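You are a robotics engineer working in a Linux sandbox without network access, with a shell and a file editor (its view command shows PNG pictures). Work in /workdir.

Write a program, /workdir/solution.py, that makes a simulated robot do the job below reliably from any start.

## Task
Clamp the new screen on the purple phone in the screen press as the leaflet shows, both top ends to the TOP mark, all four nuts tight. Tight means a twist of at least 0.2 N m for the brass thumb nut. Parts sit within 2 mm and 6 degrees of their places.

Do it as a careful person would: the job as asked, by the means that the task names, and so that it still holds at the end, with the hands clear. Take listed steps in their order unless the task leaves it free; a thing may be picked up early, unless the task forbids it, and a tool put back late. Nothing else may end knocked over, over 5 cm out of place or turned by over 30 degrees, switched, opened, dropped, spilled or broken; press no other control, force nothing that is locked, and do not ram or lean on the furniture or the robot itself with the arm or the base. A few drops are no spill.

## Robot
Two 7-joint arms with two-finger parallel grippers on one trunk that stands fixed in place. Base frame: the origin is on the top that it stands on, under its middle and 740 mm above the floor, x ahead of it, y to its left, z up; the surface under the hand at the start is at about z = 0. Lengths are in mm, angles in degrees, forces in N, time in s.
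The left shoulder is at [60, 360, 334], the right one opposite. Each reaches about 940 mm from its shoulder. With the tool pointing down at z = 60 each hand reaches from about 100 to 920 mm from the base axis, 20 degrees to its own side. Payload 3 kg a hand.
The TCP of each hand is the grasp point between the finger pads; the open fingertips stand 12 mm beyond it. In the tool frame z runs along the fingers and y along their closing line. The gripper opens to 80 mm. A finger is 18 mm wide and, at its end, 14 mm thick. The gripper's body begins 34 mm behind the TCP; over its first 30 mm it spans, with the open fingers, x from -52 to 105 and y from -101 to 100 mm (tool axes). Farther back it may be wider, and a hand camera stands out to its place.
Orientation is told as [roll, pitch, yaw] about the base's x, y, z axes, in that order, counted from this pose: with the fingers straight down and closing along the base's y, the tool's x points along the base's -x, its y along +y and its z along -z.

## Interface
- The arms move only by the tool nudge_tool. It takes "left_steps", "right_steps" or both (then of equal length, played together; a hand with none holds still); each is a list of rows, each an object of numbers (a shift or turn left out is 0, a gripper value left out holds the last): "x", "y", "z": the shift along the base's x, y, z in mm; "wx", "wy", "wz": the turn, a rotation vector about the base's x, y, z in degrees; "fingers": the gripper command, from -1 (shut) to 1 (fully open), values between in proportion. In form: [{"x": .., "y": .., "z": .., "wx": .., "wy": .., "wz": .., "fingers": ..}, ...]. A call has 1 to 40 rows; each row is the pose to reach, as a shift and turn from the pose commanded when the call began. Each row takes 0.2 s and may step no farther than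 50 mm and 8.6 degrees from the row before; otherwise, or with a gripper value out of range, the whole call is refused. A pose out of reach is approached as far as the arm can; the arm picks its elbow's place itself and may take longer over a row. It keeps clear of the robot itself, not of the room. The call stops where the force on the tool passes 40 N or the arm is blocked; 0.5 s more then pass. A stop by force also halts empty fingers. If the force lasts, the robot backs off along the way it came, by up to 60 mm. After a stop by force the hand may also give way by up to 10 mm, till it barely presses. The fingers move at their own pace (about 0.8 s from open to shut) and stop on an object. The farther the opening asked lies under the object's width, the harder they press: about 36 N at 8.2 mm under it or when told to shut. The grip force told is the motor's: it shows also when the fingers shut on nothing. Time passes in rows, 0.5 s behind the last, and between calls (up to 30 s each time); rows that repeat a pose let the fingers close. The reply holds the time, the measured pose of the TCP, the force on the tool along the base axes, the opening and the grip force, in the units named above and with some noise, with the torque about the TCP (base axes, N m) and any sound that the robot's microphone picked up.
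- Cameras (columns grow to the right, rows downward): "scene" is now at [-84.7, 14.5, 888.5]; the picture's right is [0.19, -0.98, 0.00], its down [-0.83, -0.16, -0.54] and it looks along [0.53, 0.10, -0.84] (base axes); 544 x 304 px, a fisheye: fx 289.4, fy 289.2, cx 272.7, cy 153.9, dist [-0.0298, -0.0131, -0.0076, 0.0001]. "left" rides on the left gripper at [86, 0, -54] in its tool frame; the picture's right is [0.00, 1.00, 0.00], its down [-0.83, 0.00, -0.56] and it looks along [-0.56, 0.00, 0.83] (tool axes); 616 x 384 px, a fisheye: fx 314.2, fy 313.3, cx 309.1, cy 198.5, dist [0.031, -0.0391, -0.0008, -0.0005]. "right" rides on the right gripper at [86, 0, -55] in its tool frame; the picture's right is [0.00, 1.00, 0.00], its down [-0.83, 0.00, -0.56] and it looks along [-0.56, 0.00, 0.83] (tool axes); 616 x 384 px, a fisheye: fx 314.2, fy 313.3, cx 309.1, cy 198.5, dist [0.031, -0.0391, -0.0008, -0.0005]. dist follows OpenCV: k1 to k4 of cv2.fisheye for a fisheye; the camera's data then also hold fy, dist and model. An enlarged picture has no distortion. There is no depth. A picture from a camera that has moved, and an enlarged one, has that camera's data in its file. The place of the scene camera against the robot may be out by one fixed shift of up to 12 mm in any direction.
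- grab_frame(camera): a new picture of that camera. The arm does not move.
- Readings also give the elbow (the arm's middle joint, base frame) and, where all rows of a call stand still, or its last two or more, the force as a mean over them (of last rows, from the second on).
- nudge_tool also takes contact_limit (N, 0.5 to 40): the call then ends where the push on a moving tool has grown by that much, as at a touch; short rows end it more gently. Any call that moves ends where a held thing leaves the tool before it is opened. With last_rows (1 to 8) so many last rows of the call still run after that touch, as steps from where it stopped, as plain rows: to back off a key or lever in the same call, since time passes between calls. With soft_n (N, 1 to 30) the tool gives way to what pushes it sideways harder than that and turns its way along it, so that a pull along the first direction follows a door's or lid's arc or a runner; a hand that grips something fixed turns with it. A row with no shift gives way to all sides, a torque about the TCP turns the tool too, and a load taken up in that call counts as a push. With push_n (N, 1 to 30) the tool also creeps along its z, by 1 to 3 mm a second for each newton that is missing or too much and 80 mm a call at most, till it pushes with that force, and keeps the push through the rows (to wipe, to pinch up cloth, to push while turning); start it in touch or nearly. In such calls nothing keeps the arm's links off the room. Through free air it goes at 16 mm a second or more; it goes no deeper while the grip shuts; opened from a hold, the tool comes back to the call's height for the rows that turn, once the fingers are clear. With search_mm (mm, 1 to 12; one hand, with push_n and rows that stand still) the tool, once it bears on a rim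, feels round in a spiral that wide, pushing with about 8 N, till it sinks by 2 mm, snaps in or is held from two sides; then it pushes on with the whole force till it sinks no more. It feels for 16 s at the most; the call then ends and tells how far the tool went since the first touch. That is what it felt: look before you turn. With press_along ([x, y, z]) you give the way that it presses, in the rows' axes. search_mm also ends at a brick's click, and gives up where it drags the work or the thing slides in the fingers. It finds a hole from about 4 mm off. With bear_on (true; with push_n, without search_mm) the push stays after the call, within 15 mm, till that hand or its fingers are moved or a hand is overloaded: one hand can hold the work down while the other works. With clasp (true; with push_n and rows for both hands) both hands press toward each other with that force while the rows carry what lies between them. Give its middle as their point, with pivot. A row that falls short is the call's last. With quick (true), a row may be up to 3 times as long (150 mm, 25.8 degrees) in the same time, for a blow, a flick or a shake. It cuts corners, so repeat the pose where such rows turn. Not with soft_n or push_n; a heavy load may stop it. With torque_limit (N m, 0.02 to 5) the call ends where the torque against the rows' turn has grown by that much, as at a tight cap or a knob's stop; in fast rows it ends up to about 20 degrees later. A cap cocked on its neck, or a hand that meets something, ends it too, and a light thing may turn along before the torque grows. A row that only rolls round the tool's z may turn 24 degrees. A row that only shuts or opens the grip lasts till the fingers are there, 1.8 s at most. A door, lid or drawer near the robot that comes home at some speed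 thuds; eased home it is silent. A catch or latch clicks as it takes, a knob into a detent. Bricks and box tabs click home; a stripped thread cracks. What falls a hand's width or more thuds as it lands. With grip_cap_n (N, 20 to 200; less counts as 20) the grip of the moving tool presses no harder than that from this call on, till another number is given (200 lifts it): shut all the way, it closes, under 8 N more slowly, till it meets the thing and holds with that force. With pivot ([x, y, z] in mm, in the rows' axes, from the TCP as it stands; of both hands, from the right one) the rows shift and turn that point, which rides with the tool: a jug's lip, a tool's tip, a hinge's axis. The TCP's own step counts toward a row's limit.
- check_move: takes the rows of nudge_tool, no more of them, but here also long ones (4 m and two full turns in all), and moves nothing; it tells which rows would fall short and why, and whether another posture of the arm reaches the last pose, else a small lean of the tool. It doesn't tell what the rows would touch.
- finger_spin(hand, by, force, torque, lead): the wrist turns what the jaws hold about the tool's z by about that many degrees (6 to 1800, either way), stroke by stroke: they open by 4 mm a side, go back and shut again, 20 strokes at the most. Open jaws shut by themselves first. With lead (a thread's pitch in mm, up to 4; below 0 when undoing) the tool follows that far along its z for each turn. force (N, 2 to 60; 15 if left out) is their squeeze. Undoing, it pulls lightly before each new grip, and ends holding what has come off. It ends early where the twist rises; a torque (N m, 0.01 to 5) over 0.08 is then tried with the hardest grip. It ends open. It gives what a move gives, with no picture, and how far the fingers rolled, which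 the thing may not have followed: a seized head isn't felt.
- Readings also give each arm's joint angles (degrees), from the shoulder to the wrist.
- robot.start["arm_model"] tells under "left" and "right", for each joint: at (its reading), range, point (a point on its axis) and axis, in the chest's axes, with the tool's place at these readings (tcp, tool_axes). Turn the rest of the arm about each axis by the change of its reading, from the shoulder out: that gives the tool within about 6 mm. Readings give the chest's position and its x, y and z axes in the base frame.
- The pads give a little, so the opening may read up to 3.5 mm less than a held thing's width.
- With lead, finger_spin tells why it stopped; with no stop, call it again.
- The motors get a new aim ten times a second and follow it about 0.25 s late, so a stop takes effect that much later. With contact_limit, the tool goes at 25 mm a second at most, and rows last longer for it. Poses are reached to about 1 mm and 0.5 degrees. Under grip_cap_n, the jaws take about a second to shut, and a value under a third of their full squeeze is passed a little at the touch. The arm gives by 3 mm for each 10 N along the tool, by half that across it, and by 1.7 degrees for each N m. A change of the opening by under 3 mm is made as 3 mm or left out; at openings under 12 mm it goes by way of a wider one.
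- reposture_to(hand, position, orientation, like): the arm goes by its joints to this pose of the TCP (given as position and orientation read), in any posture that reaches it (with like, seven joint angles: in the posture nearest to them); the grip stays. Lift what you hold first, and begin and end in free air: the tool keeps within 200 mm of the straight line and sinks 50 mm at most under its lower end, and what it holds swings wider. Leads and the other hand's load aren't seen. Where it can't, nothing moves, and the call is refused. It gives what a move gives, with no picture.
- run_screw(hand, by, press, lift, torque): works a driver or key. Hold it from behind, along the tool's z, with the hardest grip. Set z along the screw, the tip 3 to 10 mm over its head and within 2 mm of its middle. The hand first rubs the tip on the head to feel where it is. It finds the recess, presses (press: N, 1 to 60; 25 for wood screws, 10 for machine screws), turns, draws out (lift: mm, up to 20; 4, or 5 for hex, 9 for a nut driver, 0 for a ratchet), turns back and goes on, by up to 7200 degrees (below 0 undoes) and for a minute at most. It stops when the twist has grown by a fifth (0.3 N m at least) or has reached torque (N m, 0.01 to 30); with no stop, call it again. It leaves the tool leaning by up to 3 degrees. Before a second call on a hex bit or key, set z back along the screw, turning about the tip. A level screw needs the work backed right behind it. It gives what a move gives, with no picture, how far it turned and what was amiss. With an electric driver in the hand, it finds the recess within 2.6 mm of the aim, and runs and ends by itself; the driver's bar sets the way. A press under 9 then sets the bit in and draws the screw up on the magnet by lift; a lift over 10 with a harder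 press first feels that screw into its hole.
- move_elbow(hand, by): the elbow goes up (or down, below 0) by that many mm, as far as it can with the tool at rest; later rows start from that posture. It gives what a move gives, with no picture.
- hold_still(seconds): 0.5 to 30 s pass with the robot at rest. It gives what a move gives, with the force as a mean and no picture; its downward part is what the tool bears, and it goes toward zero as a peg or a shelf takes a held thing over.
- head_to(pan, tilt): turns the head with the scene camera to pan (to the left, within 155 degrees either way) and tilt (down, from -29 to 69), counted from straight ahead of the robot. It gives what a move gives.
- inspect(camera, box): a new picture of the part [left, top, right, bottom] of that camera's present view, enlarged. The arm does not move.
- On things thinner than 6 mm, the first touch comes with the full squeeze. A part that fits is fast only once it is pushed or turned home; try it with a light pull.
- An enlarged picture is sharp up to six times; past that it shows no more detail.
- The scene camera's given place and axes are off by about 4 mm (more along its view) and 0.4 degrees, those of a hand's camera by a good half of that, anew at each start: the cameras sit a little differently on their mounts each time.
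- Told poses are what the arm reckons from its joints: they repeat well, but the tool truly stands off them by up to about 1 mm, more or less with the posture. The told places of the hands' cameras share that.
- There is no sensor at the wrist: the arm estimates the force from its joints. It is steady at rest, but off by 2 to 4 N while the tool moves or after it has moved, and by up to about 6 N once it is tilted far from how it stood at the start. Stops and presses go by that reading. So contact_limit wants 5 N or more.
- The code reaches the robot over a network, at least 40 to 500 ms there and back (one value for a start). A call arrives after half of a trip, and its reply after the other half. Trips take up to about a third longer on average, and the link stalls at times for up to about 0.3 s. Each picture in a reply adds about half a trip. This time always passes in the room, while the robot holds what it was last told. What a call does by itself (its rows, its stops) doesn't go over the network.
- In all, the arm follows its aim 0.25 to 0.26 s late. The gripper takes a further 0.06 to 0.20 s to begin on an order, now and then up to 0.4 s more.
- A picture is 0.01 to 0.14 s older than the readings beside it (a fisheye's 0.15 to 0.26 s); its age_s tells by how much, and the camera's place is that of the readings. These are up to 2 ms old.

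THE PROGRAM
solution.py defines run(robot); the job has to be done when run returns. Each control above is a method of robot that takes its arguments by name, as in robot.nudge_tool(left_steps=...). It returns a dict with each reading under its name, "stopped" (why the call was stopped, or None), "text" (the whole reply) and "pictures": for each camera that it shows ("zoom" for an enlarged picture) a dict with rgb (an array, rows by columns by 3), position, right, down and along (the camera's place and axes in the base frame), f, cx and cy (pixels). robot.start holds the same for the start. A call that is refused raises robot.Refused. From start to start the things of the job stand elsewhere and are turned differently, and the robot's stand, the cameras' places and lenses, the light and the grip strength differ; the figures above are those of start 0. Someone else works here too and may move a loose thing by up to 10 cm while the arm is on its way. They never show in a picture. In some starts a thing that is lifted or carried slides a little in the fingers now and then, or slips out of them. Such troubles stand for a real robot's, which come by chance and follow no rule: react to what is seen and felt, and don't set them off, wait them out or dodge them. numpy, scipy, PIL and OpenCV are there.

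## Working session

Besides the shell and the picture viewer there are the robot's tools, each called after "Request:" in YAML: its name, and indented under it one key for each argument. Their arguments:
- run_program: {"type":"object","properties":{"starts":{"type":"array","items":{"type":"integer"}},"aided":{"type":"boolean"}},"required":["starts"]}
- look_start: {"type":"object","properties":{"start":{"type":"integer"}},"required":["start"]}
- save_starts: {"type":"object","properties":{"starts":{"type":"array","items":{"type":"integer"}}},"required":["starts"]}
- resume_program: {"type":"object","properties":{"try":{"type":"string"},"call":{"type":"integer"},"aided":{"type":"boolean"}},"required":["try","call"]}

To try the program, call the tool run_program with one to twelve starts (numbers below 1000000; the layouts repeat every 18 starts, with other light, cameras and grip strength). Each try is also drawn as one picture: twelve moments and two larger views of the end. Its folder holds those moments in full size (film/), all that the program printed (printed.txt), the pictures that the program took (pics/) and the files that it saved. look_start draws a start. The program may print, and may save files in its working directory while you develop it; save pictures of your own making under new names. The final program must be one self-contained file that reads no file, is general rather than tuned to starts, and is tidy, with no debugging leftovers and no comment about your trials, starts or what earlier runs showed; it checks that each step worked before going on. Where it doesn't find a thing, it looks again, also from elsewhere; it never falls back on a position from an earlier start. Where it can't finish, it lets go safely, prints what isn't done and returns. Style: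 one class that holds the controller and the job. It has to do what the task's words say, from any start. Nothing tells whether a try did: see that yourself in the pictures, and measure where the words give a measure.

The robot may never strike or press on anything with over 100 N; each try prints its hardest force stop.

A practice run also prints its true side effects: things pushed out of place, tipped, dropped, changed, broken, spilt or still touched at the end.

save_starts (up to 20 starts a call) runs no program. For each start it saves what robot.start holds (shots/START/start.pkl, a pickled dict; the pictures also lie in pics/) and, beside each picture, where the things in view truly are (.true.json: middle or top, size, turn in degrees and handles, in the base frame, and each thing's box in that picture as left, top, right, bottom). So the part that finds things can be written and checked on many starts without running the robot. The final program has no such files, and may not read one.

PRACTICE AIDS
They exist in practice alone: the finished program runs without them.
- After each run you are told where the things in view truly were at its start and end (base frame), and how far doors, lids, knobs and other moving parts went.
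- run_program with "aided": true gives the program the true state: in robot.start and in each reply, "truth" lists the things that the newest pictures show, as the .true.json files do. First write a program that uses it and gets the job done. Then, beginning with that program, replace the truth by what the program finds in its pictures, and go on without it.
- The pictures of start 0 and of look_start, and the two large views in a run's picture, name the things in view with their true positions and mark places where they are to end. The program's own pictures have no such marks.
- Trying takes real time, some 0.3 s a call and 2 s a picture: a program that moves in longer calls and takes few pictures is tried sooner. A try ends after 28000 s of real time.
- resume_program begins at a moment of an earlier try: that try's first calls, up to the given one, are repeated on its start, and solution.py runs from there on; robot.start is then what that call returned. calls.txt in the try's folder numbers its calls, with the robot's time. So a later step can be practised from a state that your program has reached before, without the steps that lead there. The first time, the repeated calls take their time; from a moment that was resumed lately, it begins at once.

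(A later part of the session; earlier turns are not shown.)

```bash
cd /workdir && sed -n 1,420p vis.py
```

```text
from geo import *
# -------------------------------------------------------------------------------------------- vision


def make_camera(picture):
    """A picture with its lens and its pose (x right, y down, z along the view)."""
    pose = shift(*picture['position'])
    pose[:3, :3] = Rotation.from_matrix(np.array([picture[k] for k in ('right', 'down', 'along')]).T).as_matrix()
    return SimpleNamespace(pose=pose, focus=np.array([picture['f'], picture.get('fy', picture['f'])]),
                           centre=np.array([picture['cx'], picture['cy']]), fisheye=picture.get('dist'),
                           image=cv2.GaussianBlur(np.asarray(picture['rgb'], np.float32), (0, 0), 0.8))


def posed(camera, pose):
    return SimpleNamespace(**{**vars(camera), 'pose': pose})


def project(camera, points):
    local = (np.asarray(points, float) - camera.pose[:3, 3]) @ camera.pose[:3, :3]
    if camera.fisheye is None:
        scale = 1 / np.maximum(local[..., 2], 1e-3)
    else:
        radius = np.hypot(local[..., 0], local[..., 1])
        theta = np.arctan2(radius, local[..., 2])
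        scale = theta * np.polyval(np.r_[camera.fisheye[::-1], 1], np.minimum(theta, 1.3) ** 2) / np.maximum(radius, 1e-9)
    return local[..., :2] * scale[..., None] * camera.focus + camera.centre


def in_picture(camera, pixels, margin=2):
    return ((pixels >= margin) & (pixels <= np.array(camera.image.shape[1::-1]) - 1 - margin)).all(-1)


def sample(camera, pixels):
    pixels = pixels.astype(np.float32)
    return cv2.remap(camera.image, pixels[..., 0], pixels[..., 1], cv2.INTER_LINEAR, borderMode=cv2.BORDER_REPLICATE)


def drop_to(eye, points, z):
    """Where the lines of sight through the points meet the height z."""
    return eye + (points - eye) * ((z - eye[2]) / (points[..., 2:] - eye[2]))


def top_view(camera, centre, half, step):
    """The picture laid onto the level plane through centre: rows along x, columns along y."""
    i, j = np.ceil(np.asarray(half) / step * np.ones(2)).astype(int)
    xs, ys = np.meshgrid(np.arange(-i, i + 1) * step, np.arange(-j, j + 1) * step, indexing='ij')
    points = np.stack([xs, ys, np.zeros_like(xs)], -1) + centre
    pixels = project(camera, points)
    blur = 0.35 * step * camera.focus[0] / np.linalg.norm(camera.pose[:3, 3] - centre)
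    if blur > 0.8:
        camera = SimpleNamespace(image=cv2.GaussianBlur(camera.image, (0, 0), blur))
    return sample(camera, pixels), points, in_picture(camera, pixels)


def colour_mask(colour, image):
    red, green, blue = np.moveaxis(image + 3, -1, 0)
    if colour == 'red':
        return (red > 1.6 * green) & (red > 1.55 * blue) & (blue > 0.6 * green)
    if colour == 'yellow':
        return ((blue < 0.46 * green) | (green > 225) & (blue < 0.8 * green)) & (red < 1.75 * green) & (red > 0.9 * green)
    if colour == 'purple':
        return (blue > 1.35 * green) & (red > 1.08 * green)
    if colour == 'green':
        return (green > 1.4 * red) & (green > 1.12 * blue)
    return np.max([red, green, blue], 0) < 1.42 * np.min([red, green, blue], 0)


COLOUR = {'phone': 'purple', 'screen': 'grey', 'pad': 'yellow', 'bar': 'red', 'sleeve': 'grey', 'washer': 'grey',
          'nut': 'yellow'}
SEEN = 0.5  # the least score of a fit that counts


# An edge model has a row for each sample: its point, its tangent, and the normals of the wall and the cap that meet there.
def line(start, end, count, wall=(0, 0, 0), cap=UP):
    start, end = np.array(start, float), np.array(end, float)
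    points = start + (np.arange(count)[:, None] + 0.5) / count * (end - start)
    return np.stack(np.broadcast_arrays(points, unit(end - start), np.array(wall, float), np.array(cap, float)), 1)


def circle(radius, z, count, cap=1, wall=1, x=0., y=0.):
    around = (np.arange(count) + 0.5) * 2 * np.pi / count
    out = np.stack([np.cos(around), np.sin(around), np.zeros(count)], 1)
    return np.stack(np.broadcast_arrays(out * radius + (x, y, z), np.cross(UP, out), out * wall, UP * cap), 1)


def rectangle(half_x, half_y, z, corner, counts, cap=1, middle=(0, 0)):
    x, y = half_x - corner, half_y - corner
    edges = np.concatenate([edge for s in (-1, 1) for edge in (
        line((-x, s * half_y, z), (x, s * half_y, z), counts[0], (0, s, 0), UP * cap),
        line((s * half_x, -y, z), (s * half_x, y, z), counts[1], (s, 0, 0), UP * cap))])
    edges[:, 0, :2] += middle
    return edges


def edge_model(kind):
    """The sharp edges of a thing, and its cylinders (x, y, radius, lower z, upper z)."""
    if kind == 'leaflet':
        half, rise = LEAFLET_WIDTH / 2, 110 * np.array([np.cos(np.radians(LEAFLET_SLOPE)), 0, np.sin(np.radians(LEAFLET_SLOPE))])
        return np.concatenate([line((0, -half, 0), (0, half, 0), 30)]
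                              + [line((0, y, 0), rise + (0, y, 0), 18) for y in (-half, half)]), []
    if kind == 'press':
        edges = [rectangle(59, 26, 0, 2, (20, 10)), rectangle(94.5, 67.4, PLATE_TOP, 8, (16, 12))]
        for x, y in STUDS:
            i, j = np.sign(x), np.sign(y)
            edges += [circle(2, STUD_TOP, 8, x=x, y=y),
                      line((71.3 * i, 36.5 * j, GUIDE_TOP), (71.3 * i, 21.5 * j, GUIDE_TOP), 5, cap=(-i, 0, 0)),
                      line((70.5 * i, 37.2 * j, GUIDE_TOP), (55.5 * i, 37.2 * j, GUIDE_TOP), 5, cap=(0, -j, 0)),
                      line((71.3 * i, 36.5 * j, PLATE_TOP), (71.3 * i, 21.5 * j, PLATE_TOP), 5, cap=(i, 0, 0)),
                      line((70.5 * i, 37.2 * j, PLATE_TOP), (55.5 * i, 37.2 * j, PLATE_TOP), 5, cap=(0, j, 0))]
        return np.concatenate(edges), [(x, y, 2.97, 12, 41) for x, y in STUDS]
    length, width, height, corner = SIZE[kind]
    top = height / 2
    if kind in ROUND:
        radius = corner * (0.977 if kind == 'nut' else 0.995)
        bottom = top - NUT_HEAD if kind == 'nut' else -top
        edges = [circle(radius, top, 36), circle(radius, bottom, 36, -1),
                 circle(BORE[kind], top, 20, 1, 0), circle(BORE[kind], -top, 20, -1, 0)]
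        return np.concatenate(edges), [] if kind == 'washer' else [(0, 0, radius, bottom, top)]
    rim = top - (kind == 'phone')  # the phone's edges are bevelled
    edges = [rectangle(length / 2, width / 2, rim * cap, corner + 1, (20, 8), cap) for cap in (1, -1)]
    edges += [rectangle(x, y, top, 1.5, (int(x / 3), int(y / 1.5)), middle=middle) for middle, x, y in MARKINGS.get(kind, ())]
    if kind == 'bar':
        edges += [circle(BORE[kind], top * cap, 12, cap, 0, x) for cap in (1, -1) for x in (-52, 52)]
    return np.concatenate(edges), []


EDGES = {kind: edge_model(kind) for kind in (*SIZE, 'press', 'leaflet')}


def visible_edges(kind, pose, eye, occluders=()):
    """Points and tangents, in the thing's frame, of the edges that the eye sees."""
    edges, cylinders = EDGES[kind]
    local_eye = apply(inverse(pose), eye)
    facing = np.einsum('nkj,nj->nk', edges[:, 2:], unit(local_eye - edges[:, 0]))
    seen = [edges[facing.max(1) > np.where(edges[:, 2].any(1), 0, 0.12)]]
    for x, y, radius, low, high in cylinders:
        toward = (local_eye - (x, y, 0)) * (1, 1, 0)
        if np.linalg.norm(toward) > 0.2 * np.linalg.norm(local_eye):
            lean = radius / np.linalg.norm(toward)
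            for side in (-1, 1):
                foot = (x, y, 0) + radius * (lean * unit(toward) + side * np.sqrt(1 - lean ** 2) * np.cross(UP, unit(toward)))
                seen.append(line(foot + UP * low, foot + UP * high, 16 if kind == 'sleeve' else 8))
    seen = np.concatenate(seen)
    seen = seen[~hidden(apply(pose, seen[:, 0]), eye, occluders)]
    return seen[:, 0], seen[:, 1]


def match_edges(camera, pose, points, tangents, reach):
    """For each edge sample the picture's edge across it: pixel, normal and strength (0 where there is none)."""
    pixels = project(camera, apply(pose, points))
    along = unit(project(camera, apply(pose, points + 0.1 * tangents)) - pixels)
    normals = along[:, ::-1] * (-1, 1)
    offsets = np.arange(-np.ceil(reach) - 1, np.ceil(reach) + 1.1, 0.5)
    across = pixels[:, None] + offsets[:, None] * normals[:, None]
    profile = np.mean([sample(camera, across + k * along[:, None]) for k in (-2, -1, 0, 1, 2)], 0)
    contrast = np.linalg.norm(profile[:, 4:] - profile[:, :-4], axis=2) / np.sqrt(profile[:, 2:-2].mean(2) + 10)
    before, here, after = contrast[:, :-2], contrast[:, 1:-1], contrast[:, 2:]
    nearness = np.exp(-(offsets[3:-3] / reach) ** 2 * 1.5)
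    merit = np.where((here >= before) & (here > after) & (here > 0.35), here / (here + 1.2) * nearness, 0)
    rows, best = np.arange(len(points)), merit.argmax(1)
    before, here, after = before[rows, best], here[rows, best], after[rows, best]
    offset = offsets[best + 3] + 0.25 * (before - after) / np.minimum(before - 2 * here + after, -1e-6)
    strength = np.where((merit[rows, best] > 0) & in_picture(camera, pixels, 4), np.minimum(here / 1.0, 1), 0)
    return pixels + normals * np.clip(offset, -reach, reach)[:, None], normals, strength


def fit(cameras, kind, pose, reach, spread, occluders=()):
    """Draws a pose onto the edges in the pictures; returns it and the share of its edges that are there.

    reach is how far off the edges may be, spread how far the pose may be: along and about x, y and z.
    """
    start, stiffness = pose, 1 / np.asarray(spread, float) ** 2
    scales = [camera.focus[0] / np.linalg.norm(place_of(camera.pose) - place_of(pose)) for camera in cameras]
    score = 0
    for share in (1, 0.7, 0.5, 0.3, 0.15, 0):
        if share in (1, 0.5, 0.15):
            models = [visible_edges(kind, pose, place_of(camera.pose), occluders) for camera in cameras]
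        found = [(camera, points, max(2.5, share * reach * scale), *match_edges(camera, pose, points, tangents, max(2.5, share * reach * scale)))
                 for camera, scale, (points, tangents) in zip(cameras, scales, models) if len(points)]
        if not found:
            return start, 0

        def errors(trial):
            return np.concatenate([((project(c, apply(trial, p)) - q) * n).sum(1) for c, p, _, q, n, _ in found])

        strength = np.concatenate([f[5] for f in found])
        tolerance = np.concatenate([np.full(len(f[1]), f[2] / 3) for f in found])
        for _ in range(3):
            error = errors(pose)
            slope = np.stack([errors(moved(pose, d[:3], d[3:])) - error for d in np.eye(6) * 0.01], 1) / 0.01
            weight = strength / (1 + (error / tolerance) ** 2) / (2 * tolerance) ** 2
            drift = np.r_[place_of(pose) - place_of(start), rotation_between(start, pose)]
            step = -np.linalg.solve(slope.T @ (slope * weight[:, None]) + np.diag(stiffness),
                                    slope.T @ (weight * error) + stiffness * drift)
            pose = moved(pose, step[:3], step[3:])
        framed = np.concatenate([in_picture(f[0], f[3], 4) for f in found])
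        slack = np.concatenate([np.full(len(f[1]), max(1.0, 0.3 * scale)) for f, scale in zip(found, scales)])
        score = (strength * np.exp(-0.5 * (errors(pose) / slack) ** 2)).sum() / max(framed.sum(), 0.6 * len(framed), 25)
    return pose, float(score)


def slide_templates(camera, kind, poses, radius, step, occluders=()):
    """Slides each pose level through the picture, by up to radius; returns (merit, best place), the best first."""
    eye = place_of(camera.pose)
    centre = np.mean([place_of(pose) for pose in poses], 0)
    templates = []
    for pose in poses:
        points, tangents = visible_edges(kind, pose, eye, occluders)
        flat = drop_to(eye, apply(pose, points), centre[2])
        along = drop_to(eye, apply(pose, points + 0.1 * tangents), centre[2]) - flat
        bins = np.round(np.arctan2(along[:, 0], -along[:, 1]) / np.pi * 8).astype(int) % 8
        templates.append((np.round((flat - centre)[:, :2] / step).astype(int), bins))
    slide = int(np.ceil(radius / step))
    half = min(max(np.abs(cells).max(initial=0) for cells, _ in templates), 300) + slide + 1
    image, _, valid = top_view(camera, centre, half * step, step)
    middle = image.shape[0] // 2
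    image = np.sqrt(image + 10)
    by_x, by_y = cv2.Sobel(image, -1, 0, 1), cv2.Sobel(image, -1, 1, 0)
    total = np.sqrt((by_x ** 2 + by_y ** 2).sum(2)) + 1e-6
    response = []
    for direction in np.arange(8) * np.pi / 8:
        part = np.linalg.norm(by_x * np.cos(direction) + by_y * np.sin(direction), axis=2)
        edge = (part / total) ** 8 * total ** 2 / (total ** 2 + 2.5 ** 2) * valid
        response.append(cv2.GaussianBlur(cv2.dilate(edge.astype(np.float32), np.ones((3, 3))), (0, 0), 0.7))
    results = []
    for pose, (cells, bins) in zip(poses, templates):
        merit = np.zeros((2 * slide + 1,) * 2, np.float32)
        for (i, j), k in zip(cells + middle, bins):
            if slide <= min(i, j) and max(i, j) + slide < image.shape[0]:
                merit += response[k][i - slide:i + slide + 1, j - slide:j + slide + 1]
        best = np.array(np.unravel_index(merit.argmax(), merit.shape)) - slide
        results.append((merit.max() / max(len(cells), 25), shift(*best * step * (eye[2] - pose[2, 3]) / (eye[2] - centre[2])) @ pose))
    return sorted(results, key=lambda result: -result[0])


def colour_share(camera, kind, pose, occluders=()):
    """How much of a part's upper side has the part's colour."""
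    half, eye = np.array(SIZE[kind][:3]) / 2, place_of(camera.pose)
    around = np.linspace(0, 2 * np.pi, 24, endpoint=False)
    ring = np.stack([np.cos(around), np.sin(around), np.zeros(24)], 1)
    if kind in ROUND:
        points = 0.75 * half * ring + UP * half * np.sign(apply(inverse(pose), eye)[2]) * (0.3 if kind == 'nut' else 0.6)
    elif kind == 'phone':
        points = np.stack([np.repeat([-56, -53, 53, 56], 6), np.tile(np.linspace(-20, 20, 6), 4), np.full(24, 3)], 1)
    else:
        points = half * (ring * (0.7, 0.5, 0) + UP * 0.5 * np.sign(pose[2, 2]))
    points = apply(pose, points)
    pixels = project(camera, points)
    seen = in_picture(camera, pixels) & ~hidden(points, eye, occluders)
    share = colour_mask(COLOUR[kind], sample(camera, pixels[None])[0])[seen].sum() / max(seen.sum(), 1)
    return min(1, 2 * share) if kind == 'phone' else share


def stands_out(camera, kind, pose):
    """The share of a part's outline at which it is lighter than what lies round it."""
    pixels = project(camera, apply(pose, EDGES[kind][0][:, 0]))
    hull = cv2.convexHull(pixels.astype(np.float32))[:, 0]
    along = np.r_[0, np.cumsum(np.linalg.norm(np.roll(hull, -1, 0) - hull, axis=1))]
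    outline = np.stack([np.interp(np.linspace(0, along[-1], 32), along, np.r_[c, c[0]]) for c in hull.T], 1)
    middle = outline.mean(0)
    within, without = sample(camera, middle + (outline - middle) * np.array([0.7, 1.35])[:, None, None])
    return np.mean((within[:, 2] > 1.1 * without[:, 2]) | (within[:, 0] > 1.15 * without[:, 0]))


def locate(camera, kind, poses, radius, spread, occluders=(), tries=4):
    """The best fit of a thing near one of the given poses, and its score from 0 to 1."""
    pixel = np.linalg.norm(place_of(camera.pose) - place_of(poses[0])) / camera.focus[0]
    step = max(0.6 if kind in ROUND else 1.0, 0.8 * pixel) * (2 if kind == 'leaflet' else 1)
    best = poses[0], 0
    for _, pose in slide_templates(camera, kind, poses, radius, step, occluders)[:tries]:
        pose, score = fit([camera], kind, pose, 2.5 * step, spread, occluders)
        if kind in COLOUR:
            score *= min(1, 0.3 + colour_share(camera, kind, pose, occluders))
        if kind == 'sleeve' and abs(pose[2, 2]) < 0.7:  # on its side it has few marks to be known by
            score *= min(1, 1.3 * stands_out(camera, kind, pose)) * min(1, score / 0.85) ** 2
        if score > best[1]:
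            best = pose, score
        if score > 0.85:
            break
    return best


def resting_poses(kind, eye, place, floors, yaws=()):
    """The ways in which a part may rest on the floors, on the line of sight through place."""
    if kind in ROUND:
        leans = {'sleeve': [(90, 10, 180)], 'washer': [(15, 60, 360)],
                 'nut': [(20, 45, 360), (40, 30, 360), (90, 20, 360), (180, 360, 360)]}[kind]
        turns = [np.eye(4)] + [turn(z=yaw) @ turn(y=lean) for lean, step, end in leans for yaw in range(0, end, step)]
    else:
        other_way = {'bar': [turn(x=90)], 'pad': []}.get(kind, [turn(z=180)])
        turns = [turn(z=yaw) @ way for way in (np.eye(4), *other_way) for yaw in yaws]
    return [shift(*drop_to(eye, place, floor - height_span(kind, pose)[0])) @ pose for floor in floors for pose in turns]


def patch_mask(kind, image, valid):
    """The cells of a top view that have the look of a kind of thing."""
    light, mask = image.mean(2), colour_mask(COLOUR.get(kind, 'grey'), image)
    usual = np.median(light[valid])
    if kind == 'sleeve':
        mask &= light > 1.25 * np.maximum(cv2.medianBlur(light.astype(np.uint8), 51), 0.8 * usual)
    elif kind in ('washer', 'screen', 'press'):
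        mask = (light < 0.62 * usual) & (image.max(2) - image.min(2) < 0.25 * usual)
        mask = cv2.morphologyEx(mask.astype(np.uint8), cv2.MORPH_OPEN, np.ones((4, 4) if kind == 'washer' else (11, 11)))
    return cv2.morphologyEx((mask & valid).astype(np.uint8), cv2.MORPH_CLOSE, np.ones((3, 3)))


def blank_out(mask, corner, eye, solid):
    """Clears the cells of a top view (1 mm each, the first at corner) that a solid covers."""
    pose, half, _ = solid
    outline = apply(pose, (half + 2) * list(itertools.product((-1, 1), repeat=3)))
    if outline[:, 2].max() < eye[2] - 10:
        cells = np.round(drop_to(eye, outline, corner[2]) - corner)[:, 1::-1].astype(np.int32)
        cv2.fillConvexPoly(mask, cv2.convexHull(cells), 0)


def detect(camera, kind, centre, half, spread, floors, occluders=()):
    """Every thing of a kind in a patch of the table, as (pose, score); floors tells what it may rest on at a place."""
    eye, found = place_of(camera.pose), []
    area = 6200 if kind == 'press' else SIZE[kind][0] * SIZE[kind][1]
    image, points, valid = top_view(camera, np.array([centre[0], centre[1], 14]), half, 1)
    if not valid.any():
        return found
    mask = patch_mask(kind, image, valid)
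    for solid in occluders:
        blank_out(mask, points[0, 0], eye, solid)
    for _ in range(15):
        _, labels, stats, _ = cv2.connectedComponentsWithStats(mask)
        sizes = stats[1:, cv2.CC_STAT_AREA] * (stats[1:, cv2.CC_STAT_AREA] < 4 * area)
        if sizes.max(initial=0) < 0.15 * area:
            break
        patch = labels == sizes.argmax() + 1
        middle, sides, yaw = cv2.minAreaRect(points[patch][:, :2].astype(np.float32))
        place = np.array([*middle, 14])
        yaws = yaw + 90 * (sides[1] > sides[0]) + np.arange(-5, 6, 2.5)
        if kind == 'press':
            poses, radius = [shift(*place) @ turn(z=yaw) for yaw in yaws], 10
        else:
            poses = resting_poses(kind, eye, place, floors(place), yaws)
            radius = 10 + abs(max(sides) - SIZE[kind][0]) / 2
        pose, score = locate(camera, kind, poses, radius, spread, occluders)
        if score > SEEN and in_picture(camera, project(camera, place_of(pose)), 15):
            found.append((pose, score))
            for solid in press_solids(pose) if kind == 'press' else [part_solid(kind, pose)]:
                blank_out(mask, points[0, 0], eye, solid)
        if mask[patch].mean() > 0.9:
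            mask[patch] = 0
    return found


def at_rest(camera, kind, pose, floors, sharp):
    """A fitted pose put in order: upper side up where both are alike, and flat on its floor where it may well be."""
    if pose[2, 2] < 0 and (kind != 'nut' or not sharp):
        pose = pose @ turn(x=180)
    tilt = angle(pose[:3, 2], UP)
    flat = tilt < (3 if sharp else 25)
    if kind in ROUND:
        pose = shift(*pose[:3, 3]) @ (np.eye(4) if flat else turn(z=heading(pose[:3, 2])) @ turn(y=tilt))
    if flat:
        heights = np.array(floors) + SIZE[kind][2] / 2
        z = heights[np.abs(heights - pose[2, 3]).argmin()]
        if abs(z - pose[2, 3]) < 2.5 or not sharp:
            pose = moved(levelled(pose), drop_to(place_of(camera.pose), place_of(pose), z) - place_of(pose))
    if kind in ('phone', 'screen') and green_share(camera, pose @ turn(z=180)) > green_share(camera, pose):
        pose = pose @ turn(z=180)
    return pose


def patch_colours(camera, pose, xs, ys, z):
    """The colours of a level rectangle in the frame of pose, as far as it is in the picture."""
    pixels = project(camera, apply(pose, list(itertools.product(np.arange(*xs, 0.5), np.arange(*ys, 0.5), [z]))))
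    return sample(camera, pixels[None])[0][in_picture(camera, pixels)]


def green_share(camera, pose):
    """The phone has its green board, and the screen its green label, at the top end."""
    colours = patch_colours(camera, pose, (25, 58), (-22, 22), 1)
    return colour_mask('green', colours).sum() / max(len(colours), 1)


def lettering(camera, press):
    """How much dark print the press's plate has where the TOP mark belongs."""
    light = patch_colours(camera, press, (74, 92), (-6, 6), PLATE_TOP).mean(1)
    return 1 - np.percentile(light, 5) / np.median(light) if len(light) else 0


def hand_eye(cameras, presses, occluders):
    """The error of a hand camera's mount, and the press's pose, from its fits in pictures from several sides."""
    start = levelled(presses[0])
    start[:3, 3] = *np.mean([press[:2, 3] for press in presses], 0), BED_TOP
    # The unknowns: the mount's error, the press's shift and turn, and the arm's own small error at each picture.
    spread = np.r_[3, 3, 3, .25, .25, .25, 20, 20, 5, np.tile([.15, .15, .15, .03, .03, .03], len(cameras))]

    def unpack(x):
        error = shift(*x[:3]) @ turn(*x[3:6])
        views = [posed(camera, moved(camera.pose @ error, e[:3], e[3:])) for camera, e in zip(cameras, x[9:].reshape(-1, 6))]
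        return error, moved(start, (*x[6:8], 0), UP * x[8]), views

    def residuals(x):
        _, press, views = unpack(x)
        misses = np.concatenate([((project(view, apply(press, points)) - pixels) * normals).sum(1) * strength
                                 for view, (points, pixels, normals, strength) in zip(views, matches)]) / tolerance
        return np.r_[np.sign(misses) * np.sqrt(np.log1p(misses ** 2)), x / spread]

    x, views = np.zeros(len(spread)), cameras
    for tolerance in (10, 2, 0.7, 0.5):
        matches = []
        for view, press in zip(views, presses):
            points, tangents = visible_edges('press', press, place_of(view.pose), occluders)
            matches.append((points, *match_edges(view, press, points, tangents, max(2.5, min(2 * tolerance, 4)))))
        x = least_squares(residuals, x, max_nfev=25).x
        error, press, views = unpack(x)
        presses = [press] * len(views)
    return error, press
```

```bash
cd /workdir && sed -n 1,345p job.py
```

```text
from vis import *
# ------------------------------------------------------------------------------------ hands and arms

HANDS = {'left': 1, 'right': -1}
DOWN = turn(y=180)
TIP = 12.3  # the fingertips stand this far beyond the TCP


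def tool_pose(place, yaw=0., pitch=0., roll=0.):
    return shift(*place) @ turn(z=yaw) @ turn(y=pitch) @ turn(x=roll) @ DOWN


def raised(pose, by):
    return moved(pose, UP * by)


def backed(pose, by):
    return pose @ shift(z=-by)


def grip_width(kind, grasp):
    return SIZE[kind][2 if kind not in ROUND and abs(grasp[2, 1]) > 0.7 else 1]


def yaw_and_lean(pose):
    lean = unit(np.cross(-UP, pose[:3, 2])) * angle(-UP, pose[:3, 2])
    return heading(-(turn(*-lean) @ pose)[:3, 0]), lean


def grid(xs, ys, zs, radius):
    return np.array(list(itertools.product(xs, ys, zs, [radius])), float)


@functools.cache
def hand_balls(opening):
    """The hand as small balls (x, y, z, radius) in the tool frame."""
    balls = [grid(np.linspace(-9, 9, 5), side * (opening / 2 + np.linspace(0, np.interp(z, (-22, -6), (26, 14)), 4)), [z], 2 * (z < -6))
             for side in (-1, 1) for z in (TIP, 7, 2, -3, -9, -15, -22, -29)]
    balls += [grid(np.linspace(-20, 20, 5), np.linspace(-96, 96, 21), [-39], 5),
              grid((-22, 22), np.linspace(-92, 92, 11), (-60, -90), 10),
              grid((-47, -36), (-11, 0, 11), (-45, -60, -75), 5)]
    balls += [grid([x], (-14, 0, 14), [z], 6) for x, z in ((92, -53), (98, -60), (104, -68), (92, -75), (80, -60), (60, -75))]
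    balls += [grid([x * np.cos(a)], [x * np.sin(a)], [z], 25) for a in np.arange(12) * np.pi / 6
              for x, z in ((65, -125), (30, -170), (45, -215), (30, -260))]
    return np.concatenate(balls)


def part_balls(kind, pose):
    length, width, height, _ = SIZE[kind]
    radius = min(height / 2, 5)
    balls = grid(*[np.linspace(radius - s / 2, s / 2 - radius, int(s / 8) + 2) for s in (length, width, height)], radius)
    return np.c_[apply(pose, balls[:, :3]), balls[:, 3]]


def finger_solids(pose, opening):
    return [box((-9, 9), side * (opening / 2 + np.array([0.5, out])), zs, 0, pose)
            for side in (-1, 1) for out, zs in ((14, (-6, TIP)), (24, (-34, -6)))]


def clearance(poses, balls, solids):
    """The least gap between the balls, at any of the poses, and the solids."""
    points = np.concatenate([apply(pose, balls[:, :3]) for pose in poses])
    radii, gap = np.tile(balls[:, 3], len(poses)), 15.
    for solid in solids:
        reach = np.abs(solid[0][:3, :3]) @ solid[1] + 40
        near = (np.abs(points - place_of(solid[0])) < reach).all(1)
        if near.any():
            gap = min(gap, (distance(solid, points[near]) - radii[near]).min())
    return gap


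def crowding(gap):
    """What a narrow gap adds to the cost of a plan."""
    return np.interp(gap, (0, 1.4, 3, 8), (4, 1, 0.3, 0))


# ------------------------------------------------------------------------------------------- the job

# The steps of the leaflet: each part, and the seat of its middle in the press's frame.
STEPS = ([('phone', shift(z=4)), ('screen', shift(z=9)), ('pad', shift(z=15))]
         + [('sleeve', shift(x, y, PLATE_TOP + 11)) for x, y in STUDS]
         + [('bar', shift(x, 0, PLATE_TOP + 27) @ turn(z=90)) for x in (38, -38)]
         + [('washer', shift(x, y, PLATE_TOP + 33.5)) for x, y in STUDS]
         + [('nut', shift(x, y, PLATE_TOP + 42.5)) for x, y in STUDS])
# How high over a part's underside the fingertips may end, the best first.
TIP_HEIGHT = {'phone': (1.5,), 'screen': (-0.8, 0.5), 'pad': (2, 5), 'sleeve': (11, 15), 'bar': (2, 5),
              'washer': (-1, 0.8), 'nut': (3, 7, 10.5)}
JAW_GAP = 3.5  # between each open finger and the part
STANDS, STAND_TOP = {'phone': (55, 25), 'screen': (55, 25), 'washer': (4.5, 12.5)}, 10  # what these parts are laid out on
TABLE = (290, 0), (350, 560)  # the middle and the half sizes of the area that is searched
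TRAVEL_FLOOR = 34  # no loose part stands higher
TRIES = 4


class ScreenClamping:
    """Steers the two arms and does the job. A step that fails raises RuntimeError and is tried again."""

    def __init__(self, robot):
        self.robot, self.reading = robot, dict(robot.start)
        self.lens = {name: make_camera(picture) for name, picture in robot.start['pictures'].items()}
        self.aim = {hand: self.tool(hand) for hand in HANDS}  # the commanded poses, from which rows are counted
        self.mount = {hand: inverse(self.tool(hand)) @ self.lens[hand].pose for hand in HANDS}
        self.shoulder = {hand: np.add(robot.start['chest position'], robot.start['arm_model'][hand]['point'][1])
                         for hand in HANDS}
        self.mount_error = {hand: np.eye(4) for hand in HANDS}
        self.scene_error = np.eye(4)
        self.press = self.leaflet = None
        self.press_seen_by = {}
        self.parts, self.stands = [], []
        self.hand = None  # the hand at work; the other one is parked
        self.held = self.grasp = None  # the part in it, and the tool's pose in that part's frame

    # -------------------------------------------------------------------------------------- controls

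    def call(self, control, **arguments):
        reply = getattr(self.robot, control)(**arguments)
        self.reading.update(reply)
        return reply

    def tool(self, hand=None):
        hand = hand or self.hand
        roll, pitch, yaw = self.reading[hand + '_orientation']
        return tool_pose(self.reading[hand + '_position'], yaw, pitch, roll)

    def opening(self):
        return self.reading[self.hand + '_grip_width']

    def rows(self, poses, **extra):
        start = self.aim[self.hand]
        steps = [np.r_[place_of(pose) - place_of(start), rotation_between(start, pose)] for pose in poses]
        return {self.hand + '_steps': [dict(zip(('x', 'y', 'z', 'wx', 'wy', 'wz'), map(float, step)), **extra) for step in steps]}

    def follow(self, poses, opening=None, **options):
        """Moves the tool through the poses; returns why it was stopped, if it was."""
        fingers = {} if opening is None else {'fingers': min(opening / 40 - 1, 1.)}
        stopped = self.call('nudge_tool', **self.rows(poses, **fingers), **options)['stopped']
        way = [self.aim[self.hand], *poses]
        self.aim[self.hand] = self.tool() if stopped else poses[-1]
        if stopped and "row's line" in stopped:
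            line_of_rows = [moved(a, share * (b - a)[:3, 3]) for a, b in zip(way, poses) for share in np.linspace(0, 1, 20)]
            self.aim[self.hand] = min(line_of_rows, key=lambda pose: np.linalg.norm((pose - self.tool())[:3, 3]))
        return stopped

    def set_fingers(self, opening, **options):
        self.follow([self.aim[self.hand]], opening, **options)

    def zoom(self, name, place, radius):
        """An enlarged picture round a place."""
        lens = self.lens[name] if name == 'scene' else posed(self.lens[name], self.tool(name) @ self.mount[name])
        size = np.array(lens.image.shape[1::-1])
        half = min(radius * lens.focus[0] / np.linalg.norm(place - place_of(lens.pose)), size[1] / 2)
        middle = np.clip(project(lens, place), half, size - half)
        camera = make_camera(self.call('inspect', camera=name, box=[int(v) for v in (*middle - half, *middle + half)])['pictures']['zoom'])
        return posed(camera, self.scene_error @ camera.pose if name == 'scene' else camera.pose @ self.mount_error[name])

    # ---------------------------------------------------------------------------- the room, as known

    def floor_at(self, place):
        return MAT_TOP if distance(mat_solid(self.press), np.r_[place[:2], 1.5]) < 0 else 0

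    def things(self, without=None):
        """The solids that stand on the table, apart from the robot."""
        solids = [] if self.leaflet is None else [leaflet_solid(self.leaflet)]
        if self.press is not None:
            solids += press_solids(self.press)
        return solids + [part_solid(part.kind, part.pose) for part in self.parts if part is not without and part is not self.held]

    def obstacles(self, without=None):
        solids = self.things(without) + self.stands + ROBOT_FEET + ROBOT_UPRIGHTS + [box((-300, 900), (-900, 900), (-200, 0))]
        return solids if self.press is None else solids + [mat_solid(self.press), *peg_solids(self.press)]

    def seated_solids(self):
        return [part_solid(part.kind, part.pose) for part in self.parts if part.seated]

    def floors(self, kind, near, place):
        """The heights on which a part at a place may rest; from afar a stand cannot be told from the mat."""
        heights = {STAND_TOP} if kind in STANDS else set()
        if near or not heights:
            heights.add(self.floor_at(place))
        for solid in press_solids(self.press)[:1] + self.seated_solids():
            if distance(solid, np.r_[place[:2], solid[0][2, 3]]) < 20:
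                heights.add(round(solid[0][2, 3] + solid[1][2]))
        return sorted(heights)

    # --------------------------------------------------------------------------------------- motion

    def arm_bearing(self, hand, pose):
        """The direction in which the arm points, and the yaw of the tool counted on from the middle of the wrist's range."""
        bearing = heading(apply(pose, (0, 0, -207)) - self.shoulder[hand])
        middle = bearing - 45 * HANDS[hand]
        return bearing, middle, wrap(yaw_and_lean(pose)[0] - middle)

    def strain(self, hand, pose):
        """How near its limits the arm is in a pose: 0 at ease, 1 and over beyond them."""
        bearing, _, twist = self.arm_bearing(hand, pose)
        outward = np.cross(np.cross(pose[:3, 2], turn(z=bearing)[:3, 0]), pose[:3, 2])
        wrist = apply(pose, (0, 0, -207)) - 88 * unit(outward) - self.shoulder[hand]
        span = np.clip(np.linalg.norm(wrist), 70, 719)
        strains = [(abs(twist) - 100) / 55, (span - 640) / 76, (300 - span) / (60 if hand == 'left' else 110)]
        if hand == 'left':  # its elbow swings out toward the wall where the upper arm leans back
            lean = angle(wrist, UP) - np.degrees(np.arccos(np.clip((span ** 2 - 47600) / (653 * span), -1, 1))) - 14.6
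            strains.append(316 * np.sin(np.radians(lean)) * np.sin(np.radians(bearing)) / 45)
        return max(0, *strains)

    def between(self, start, goal, step=40, twist=8):
        """The poses on the straight way, turning as the wrist's range allows."""
        ends = [np.r_[place_of(pose), sum(self.arm_bearing(self.hand, pose)[1:]), yaw_and_lean(pose)[1]] for pose in (start, goal)]
        way = ends[1] - ends[0]
        count = int(max(np.linalg.norm(way[:3]) / step, np.hypot(way[3], np.linalg.norm(way[4:]) * 1.1) / twist)) + 1
        return [shift(*p[:3]) @ turn(*p[4:]) @ turn(z=p[3]) @ DOWN for p in np.linspace(*ends, count + 1)[1:]]

    def in_reach(self, poses):
        """Asks the robot whether the arm can follow the poses."""
        picked = [poses[i] for i in np.unique(np.linspace(0, len(poses) - 1, 40).round().astype(int))]
        return self.hand + ' hand would fall short' not in self.robot.check_move(**self.rows(picked))

    def routes(self, goal):
        """Ways to the goal that keep clear of everything known, the simplest first."""
        start, solids = self.aim[self.hand], self.obstacles() + [box((-300, 900), (-900, 900), (0, TRAVEL_FLOOR))]
        balls = np.concatenate([hand_balls(round(self.opening())),
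                                part_balls(self.held.kind, inverse(self.grasp)) if self.held else hand_balls(80)])
        hub = np.array([390, -40 * HANDS[self.hand], 160])
        stops = [start, raised(start, max(130 - start[2, 3], 1)), moved(start, hub - place_of(start)),
                 moved(goal, hub - place_of(goal)), raised(goal, max(130 - goal[2, 3], 1)), goal]
        margin = min(8, *[clearance([pose], balls, solids) - 1 for pose in (start, goal)])
        limit = max(1, self.strain(self.hand, start) + 0.05)

        @functools.cache
        def leg(i, j):
            poses = self.between(stops[i], stops[j], 15, 6)
            return max(self.strain(self.hand, pose) for pose in poses) < limit and clearance(poses, balls, solids) >= margin

        for count in range(5):
            for vias in itertools.combinations(range(1, 5), count):
                legs = list(zip((0, *vias), (*vias, 5)))
                if all(leg(*ends) for ends in legs):
                    yield [pose for i, j in legs for pose in self.between(stops[i], stops[j])]

    def play(self, poses, opening=None):
        for first in range(0, len(poses), 20):
            rest = [poses[-1]] * 2 * (first + 20 >= len(poses))
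            stopped = self.follow(poses[first:first + 20] + rest, opening)
            if stopped:
                raise RuntimeError('a move was ' + stopped)
        if np.linalg.norm(place_of(self.tool()) - place_of(poses[-1])) > 6:
            raise RuntimeError('the arm fell short')

    def travel(self, goal, opening=None, then=()):
        for poses in itertools.islice(self.routes(goal), 6):
            if self.in_reach([*poses, *then]):
                return self.play([*poses, *then], opening)
        raise RuntimeError('there is no free way for the %s hand' % self.hand)

    def glide(self, goal, step=20):
        self.play(self.between(self.aim[self.hand], goal, step))

    def feel_down(self, goal, step=2., force=8):
        """Goes slowly to the goal, unless something is touched; returns the height that is left."""
        poses = self.between(self.aim[self.hand], goal, step)
        for first in range(0, len(poses), 40):
            if self.follow(poses[first:first + 40], contact_limit=force):
                break
        return self.tool()[2, 3] - goal[2, 3]

    def gate(self):
        """The pose through which the hand leaves and enters its parking place."""
        return tool_pose((460, self.shoulder[self.hand][1], 270))

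    def park(self):
        if self.hand:
            self.travel(self.gate())
            self.glide(moved(self.gate(), (-80, 15 * HANDS[self.hand], 270)), 45)
            self.hand = None

    def use(self, hand):
        if hand != self.hand:
            self.park()
            self.hand = hand
            self.glide(self.gate(), 45)

    # --------------------------------------------------------------------------------------- seeing

    def overview(self, pan):
        """Pictures of the whole table from the head."""
        self.park()
        self.call('head_to', pan=pan, tilt=66)
        self.lens['scene'] = make_camera(self.call('grab_frame', camera='scene')['pictures']['scene'])
        return [self.zoom('scene', np.array([290, y, 0]), 275) for y in (0, 260, -260)]

    def get_bearings(self):
        """Finds the press, the leaflet and the parts."""
        for self.hand in sorted(HANDS, key=lambda hand: -abs(self.tool(hand)[1, 3])):
            self.park()
        for pan in (0, 15, -15):
            cameras = self.overview(pan)
            found = [hit for camera in cameras for hit in detect(camera, 'press', *TABLE, (20, 20, 20, .5, .5, 5), None)]
            leaflet, score = locate(self.lens['scene'], 'leaflet', [shift(500) @ turn(z=yaw) for yaw in range(-12, 13, 3)],
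                                    220, (20, 20, 1, .5, .5, 5))
            if found and score > SEEN:
                break
        else:
            raise RuntimeError('the press or the leaflet is not to be seen')
        seen = levelled(max(found, key=lambda hit: hit[1])[0])
        self.leaflet, self.press = leaflet, seen
        self.calibrate('right')
        self.press = self.press_seen_by['right']
        self.scene_error = self.press @ inverse(seen @ turn(z=180 * (self.press[:3, 0] @ seen[:3, 0] < 0)))
        cameras = [posed(camera, self.scene_error @ camera.pose) for camera in cameras]
        leaflet = moved(self.scene_error @ leaflet, -UP * self.scene_error[2, 3])
        self.leaflet = fit(cameras, 'leaflet', leaflet, 8, (20, 20, .5, .3, .3, 5))[0]
        for camera in cameras:
            self.take_stock(camera, *TABLE)

    def calibrate(self, hand):
        """Looks at the press from three sides, to measure it and how the hand's camera really sits."""
        self.use(hand)
        cameras, presses = [], []
        for twist in (-85, 0, 85):
            pose = tool_pose(place_of(self.press) + (0, 0, 125))
            self.travel(moved(pose, rotation=UP * (self.arm_bearing(hand, pose)[1] + twist)), 80)
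            camera = self.zoom(hand, place_of(self.press), 115)
            guesses = [shift(*self.press[:2, 3], BED_TOP + z) @ turn(z=heading(self.press[:3, 0]) + yaw)
                       for z in (-5, 0, 5) for yaw in (-2, 0, 2)]
            press, score = locate(camera, 'press', guesses, 25, (10, 10, 10, 2, 2, 3), self.seated_solids())
            if score > SEEN:
                cameras.append(camera)
                presses.append(press)
        if len(cameras) < 2:
            raise RuntimeError('the %s hand does not see the press' % hand)
        error, press = hand_eye(cameras, presses, self.seated_solids())
        if not self.press_seen_by:
            press = press @ max((np.eye(4), turn(z=180)), key=lambda way: sum(map(lettering, cameras, presses @ way)))
        self.mount_error[hand], self.press_seen_by[hand] = error, press

    def take_stock(self, camera, centre, half):
        """Brings the list of loose parts up to date from a picture; returns those that it shows."""
        near, shown = place_of(camera.pose)[2] < 500, []
        occluders = [leaflet_solid(self.leaflet), *ROBOT_FEET, *press_solids(self.press)[1:], *self.seated_solids()]
        if near:
            occluders += finger_solids(self.tool(), self.opening())
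        for kind in ('phone', 'screen', 'pad', 'bar', 'nut', 'sleeve', 'washer'):
            wanted = sum(k == kind for k, _ in STEPS) - sum(part.kind == kind and part.seated for part in self.parts)
            if not wanted:
                continue
            floors = functools.partial(self.floors, kind, near)
```

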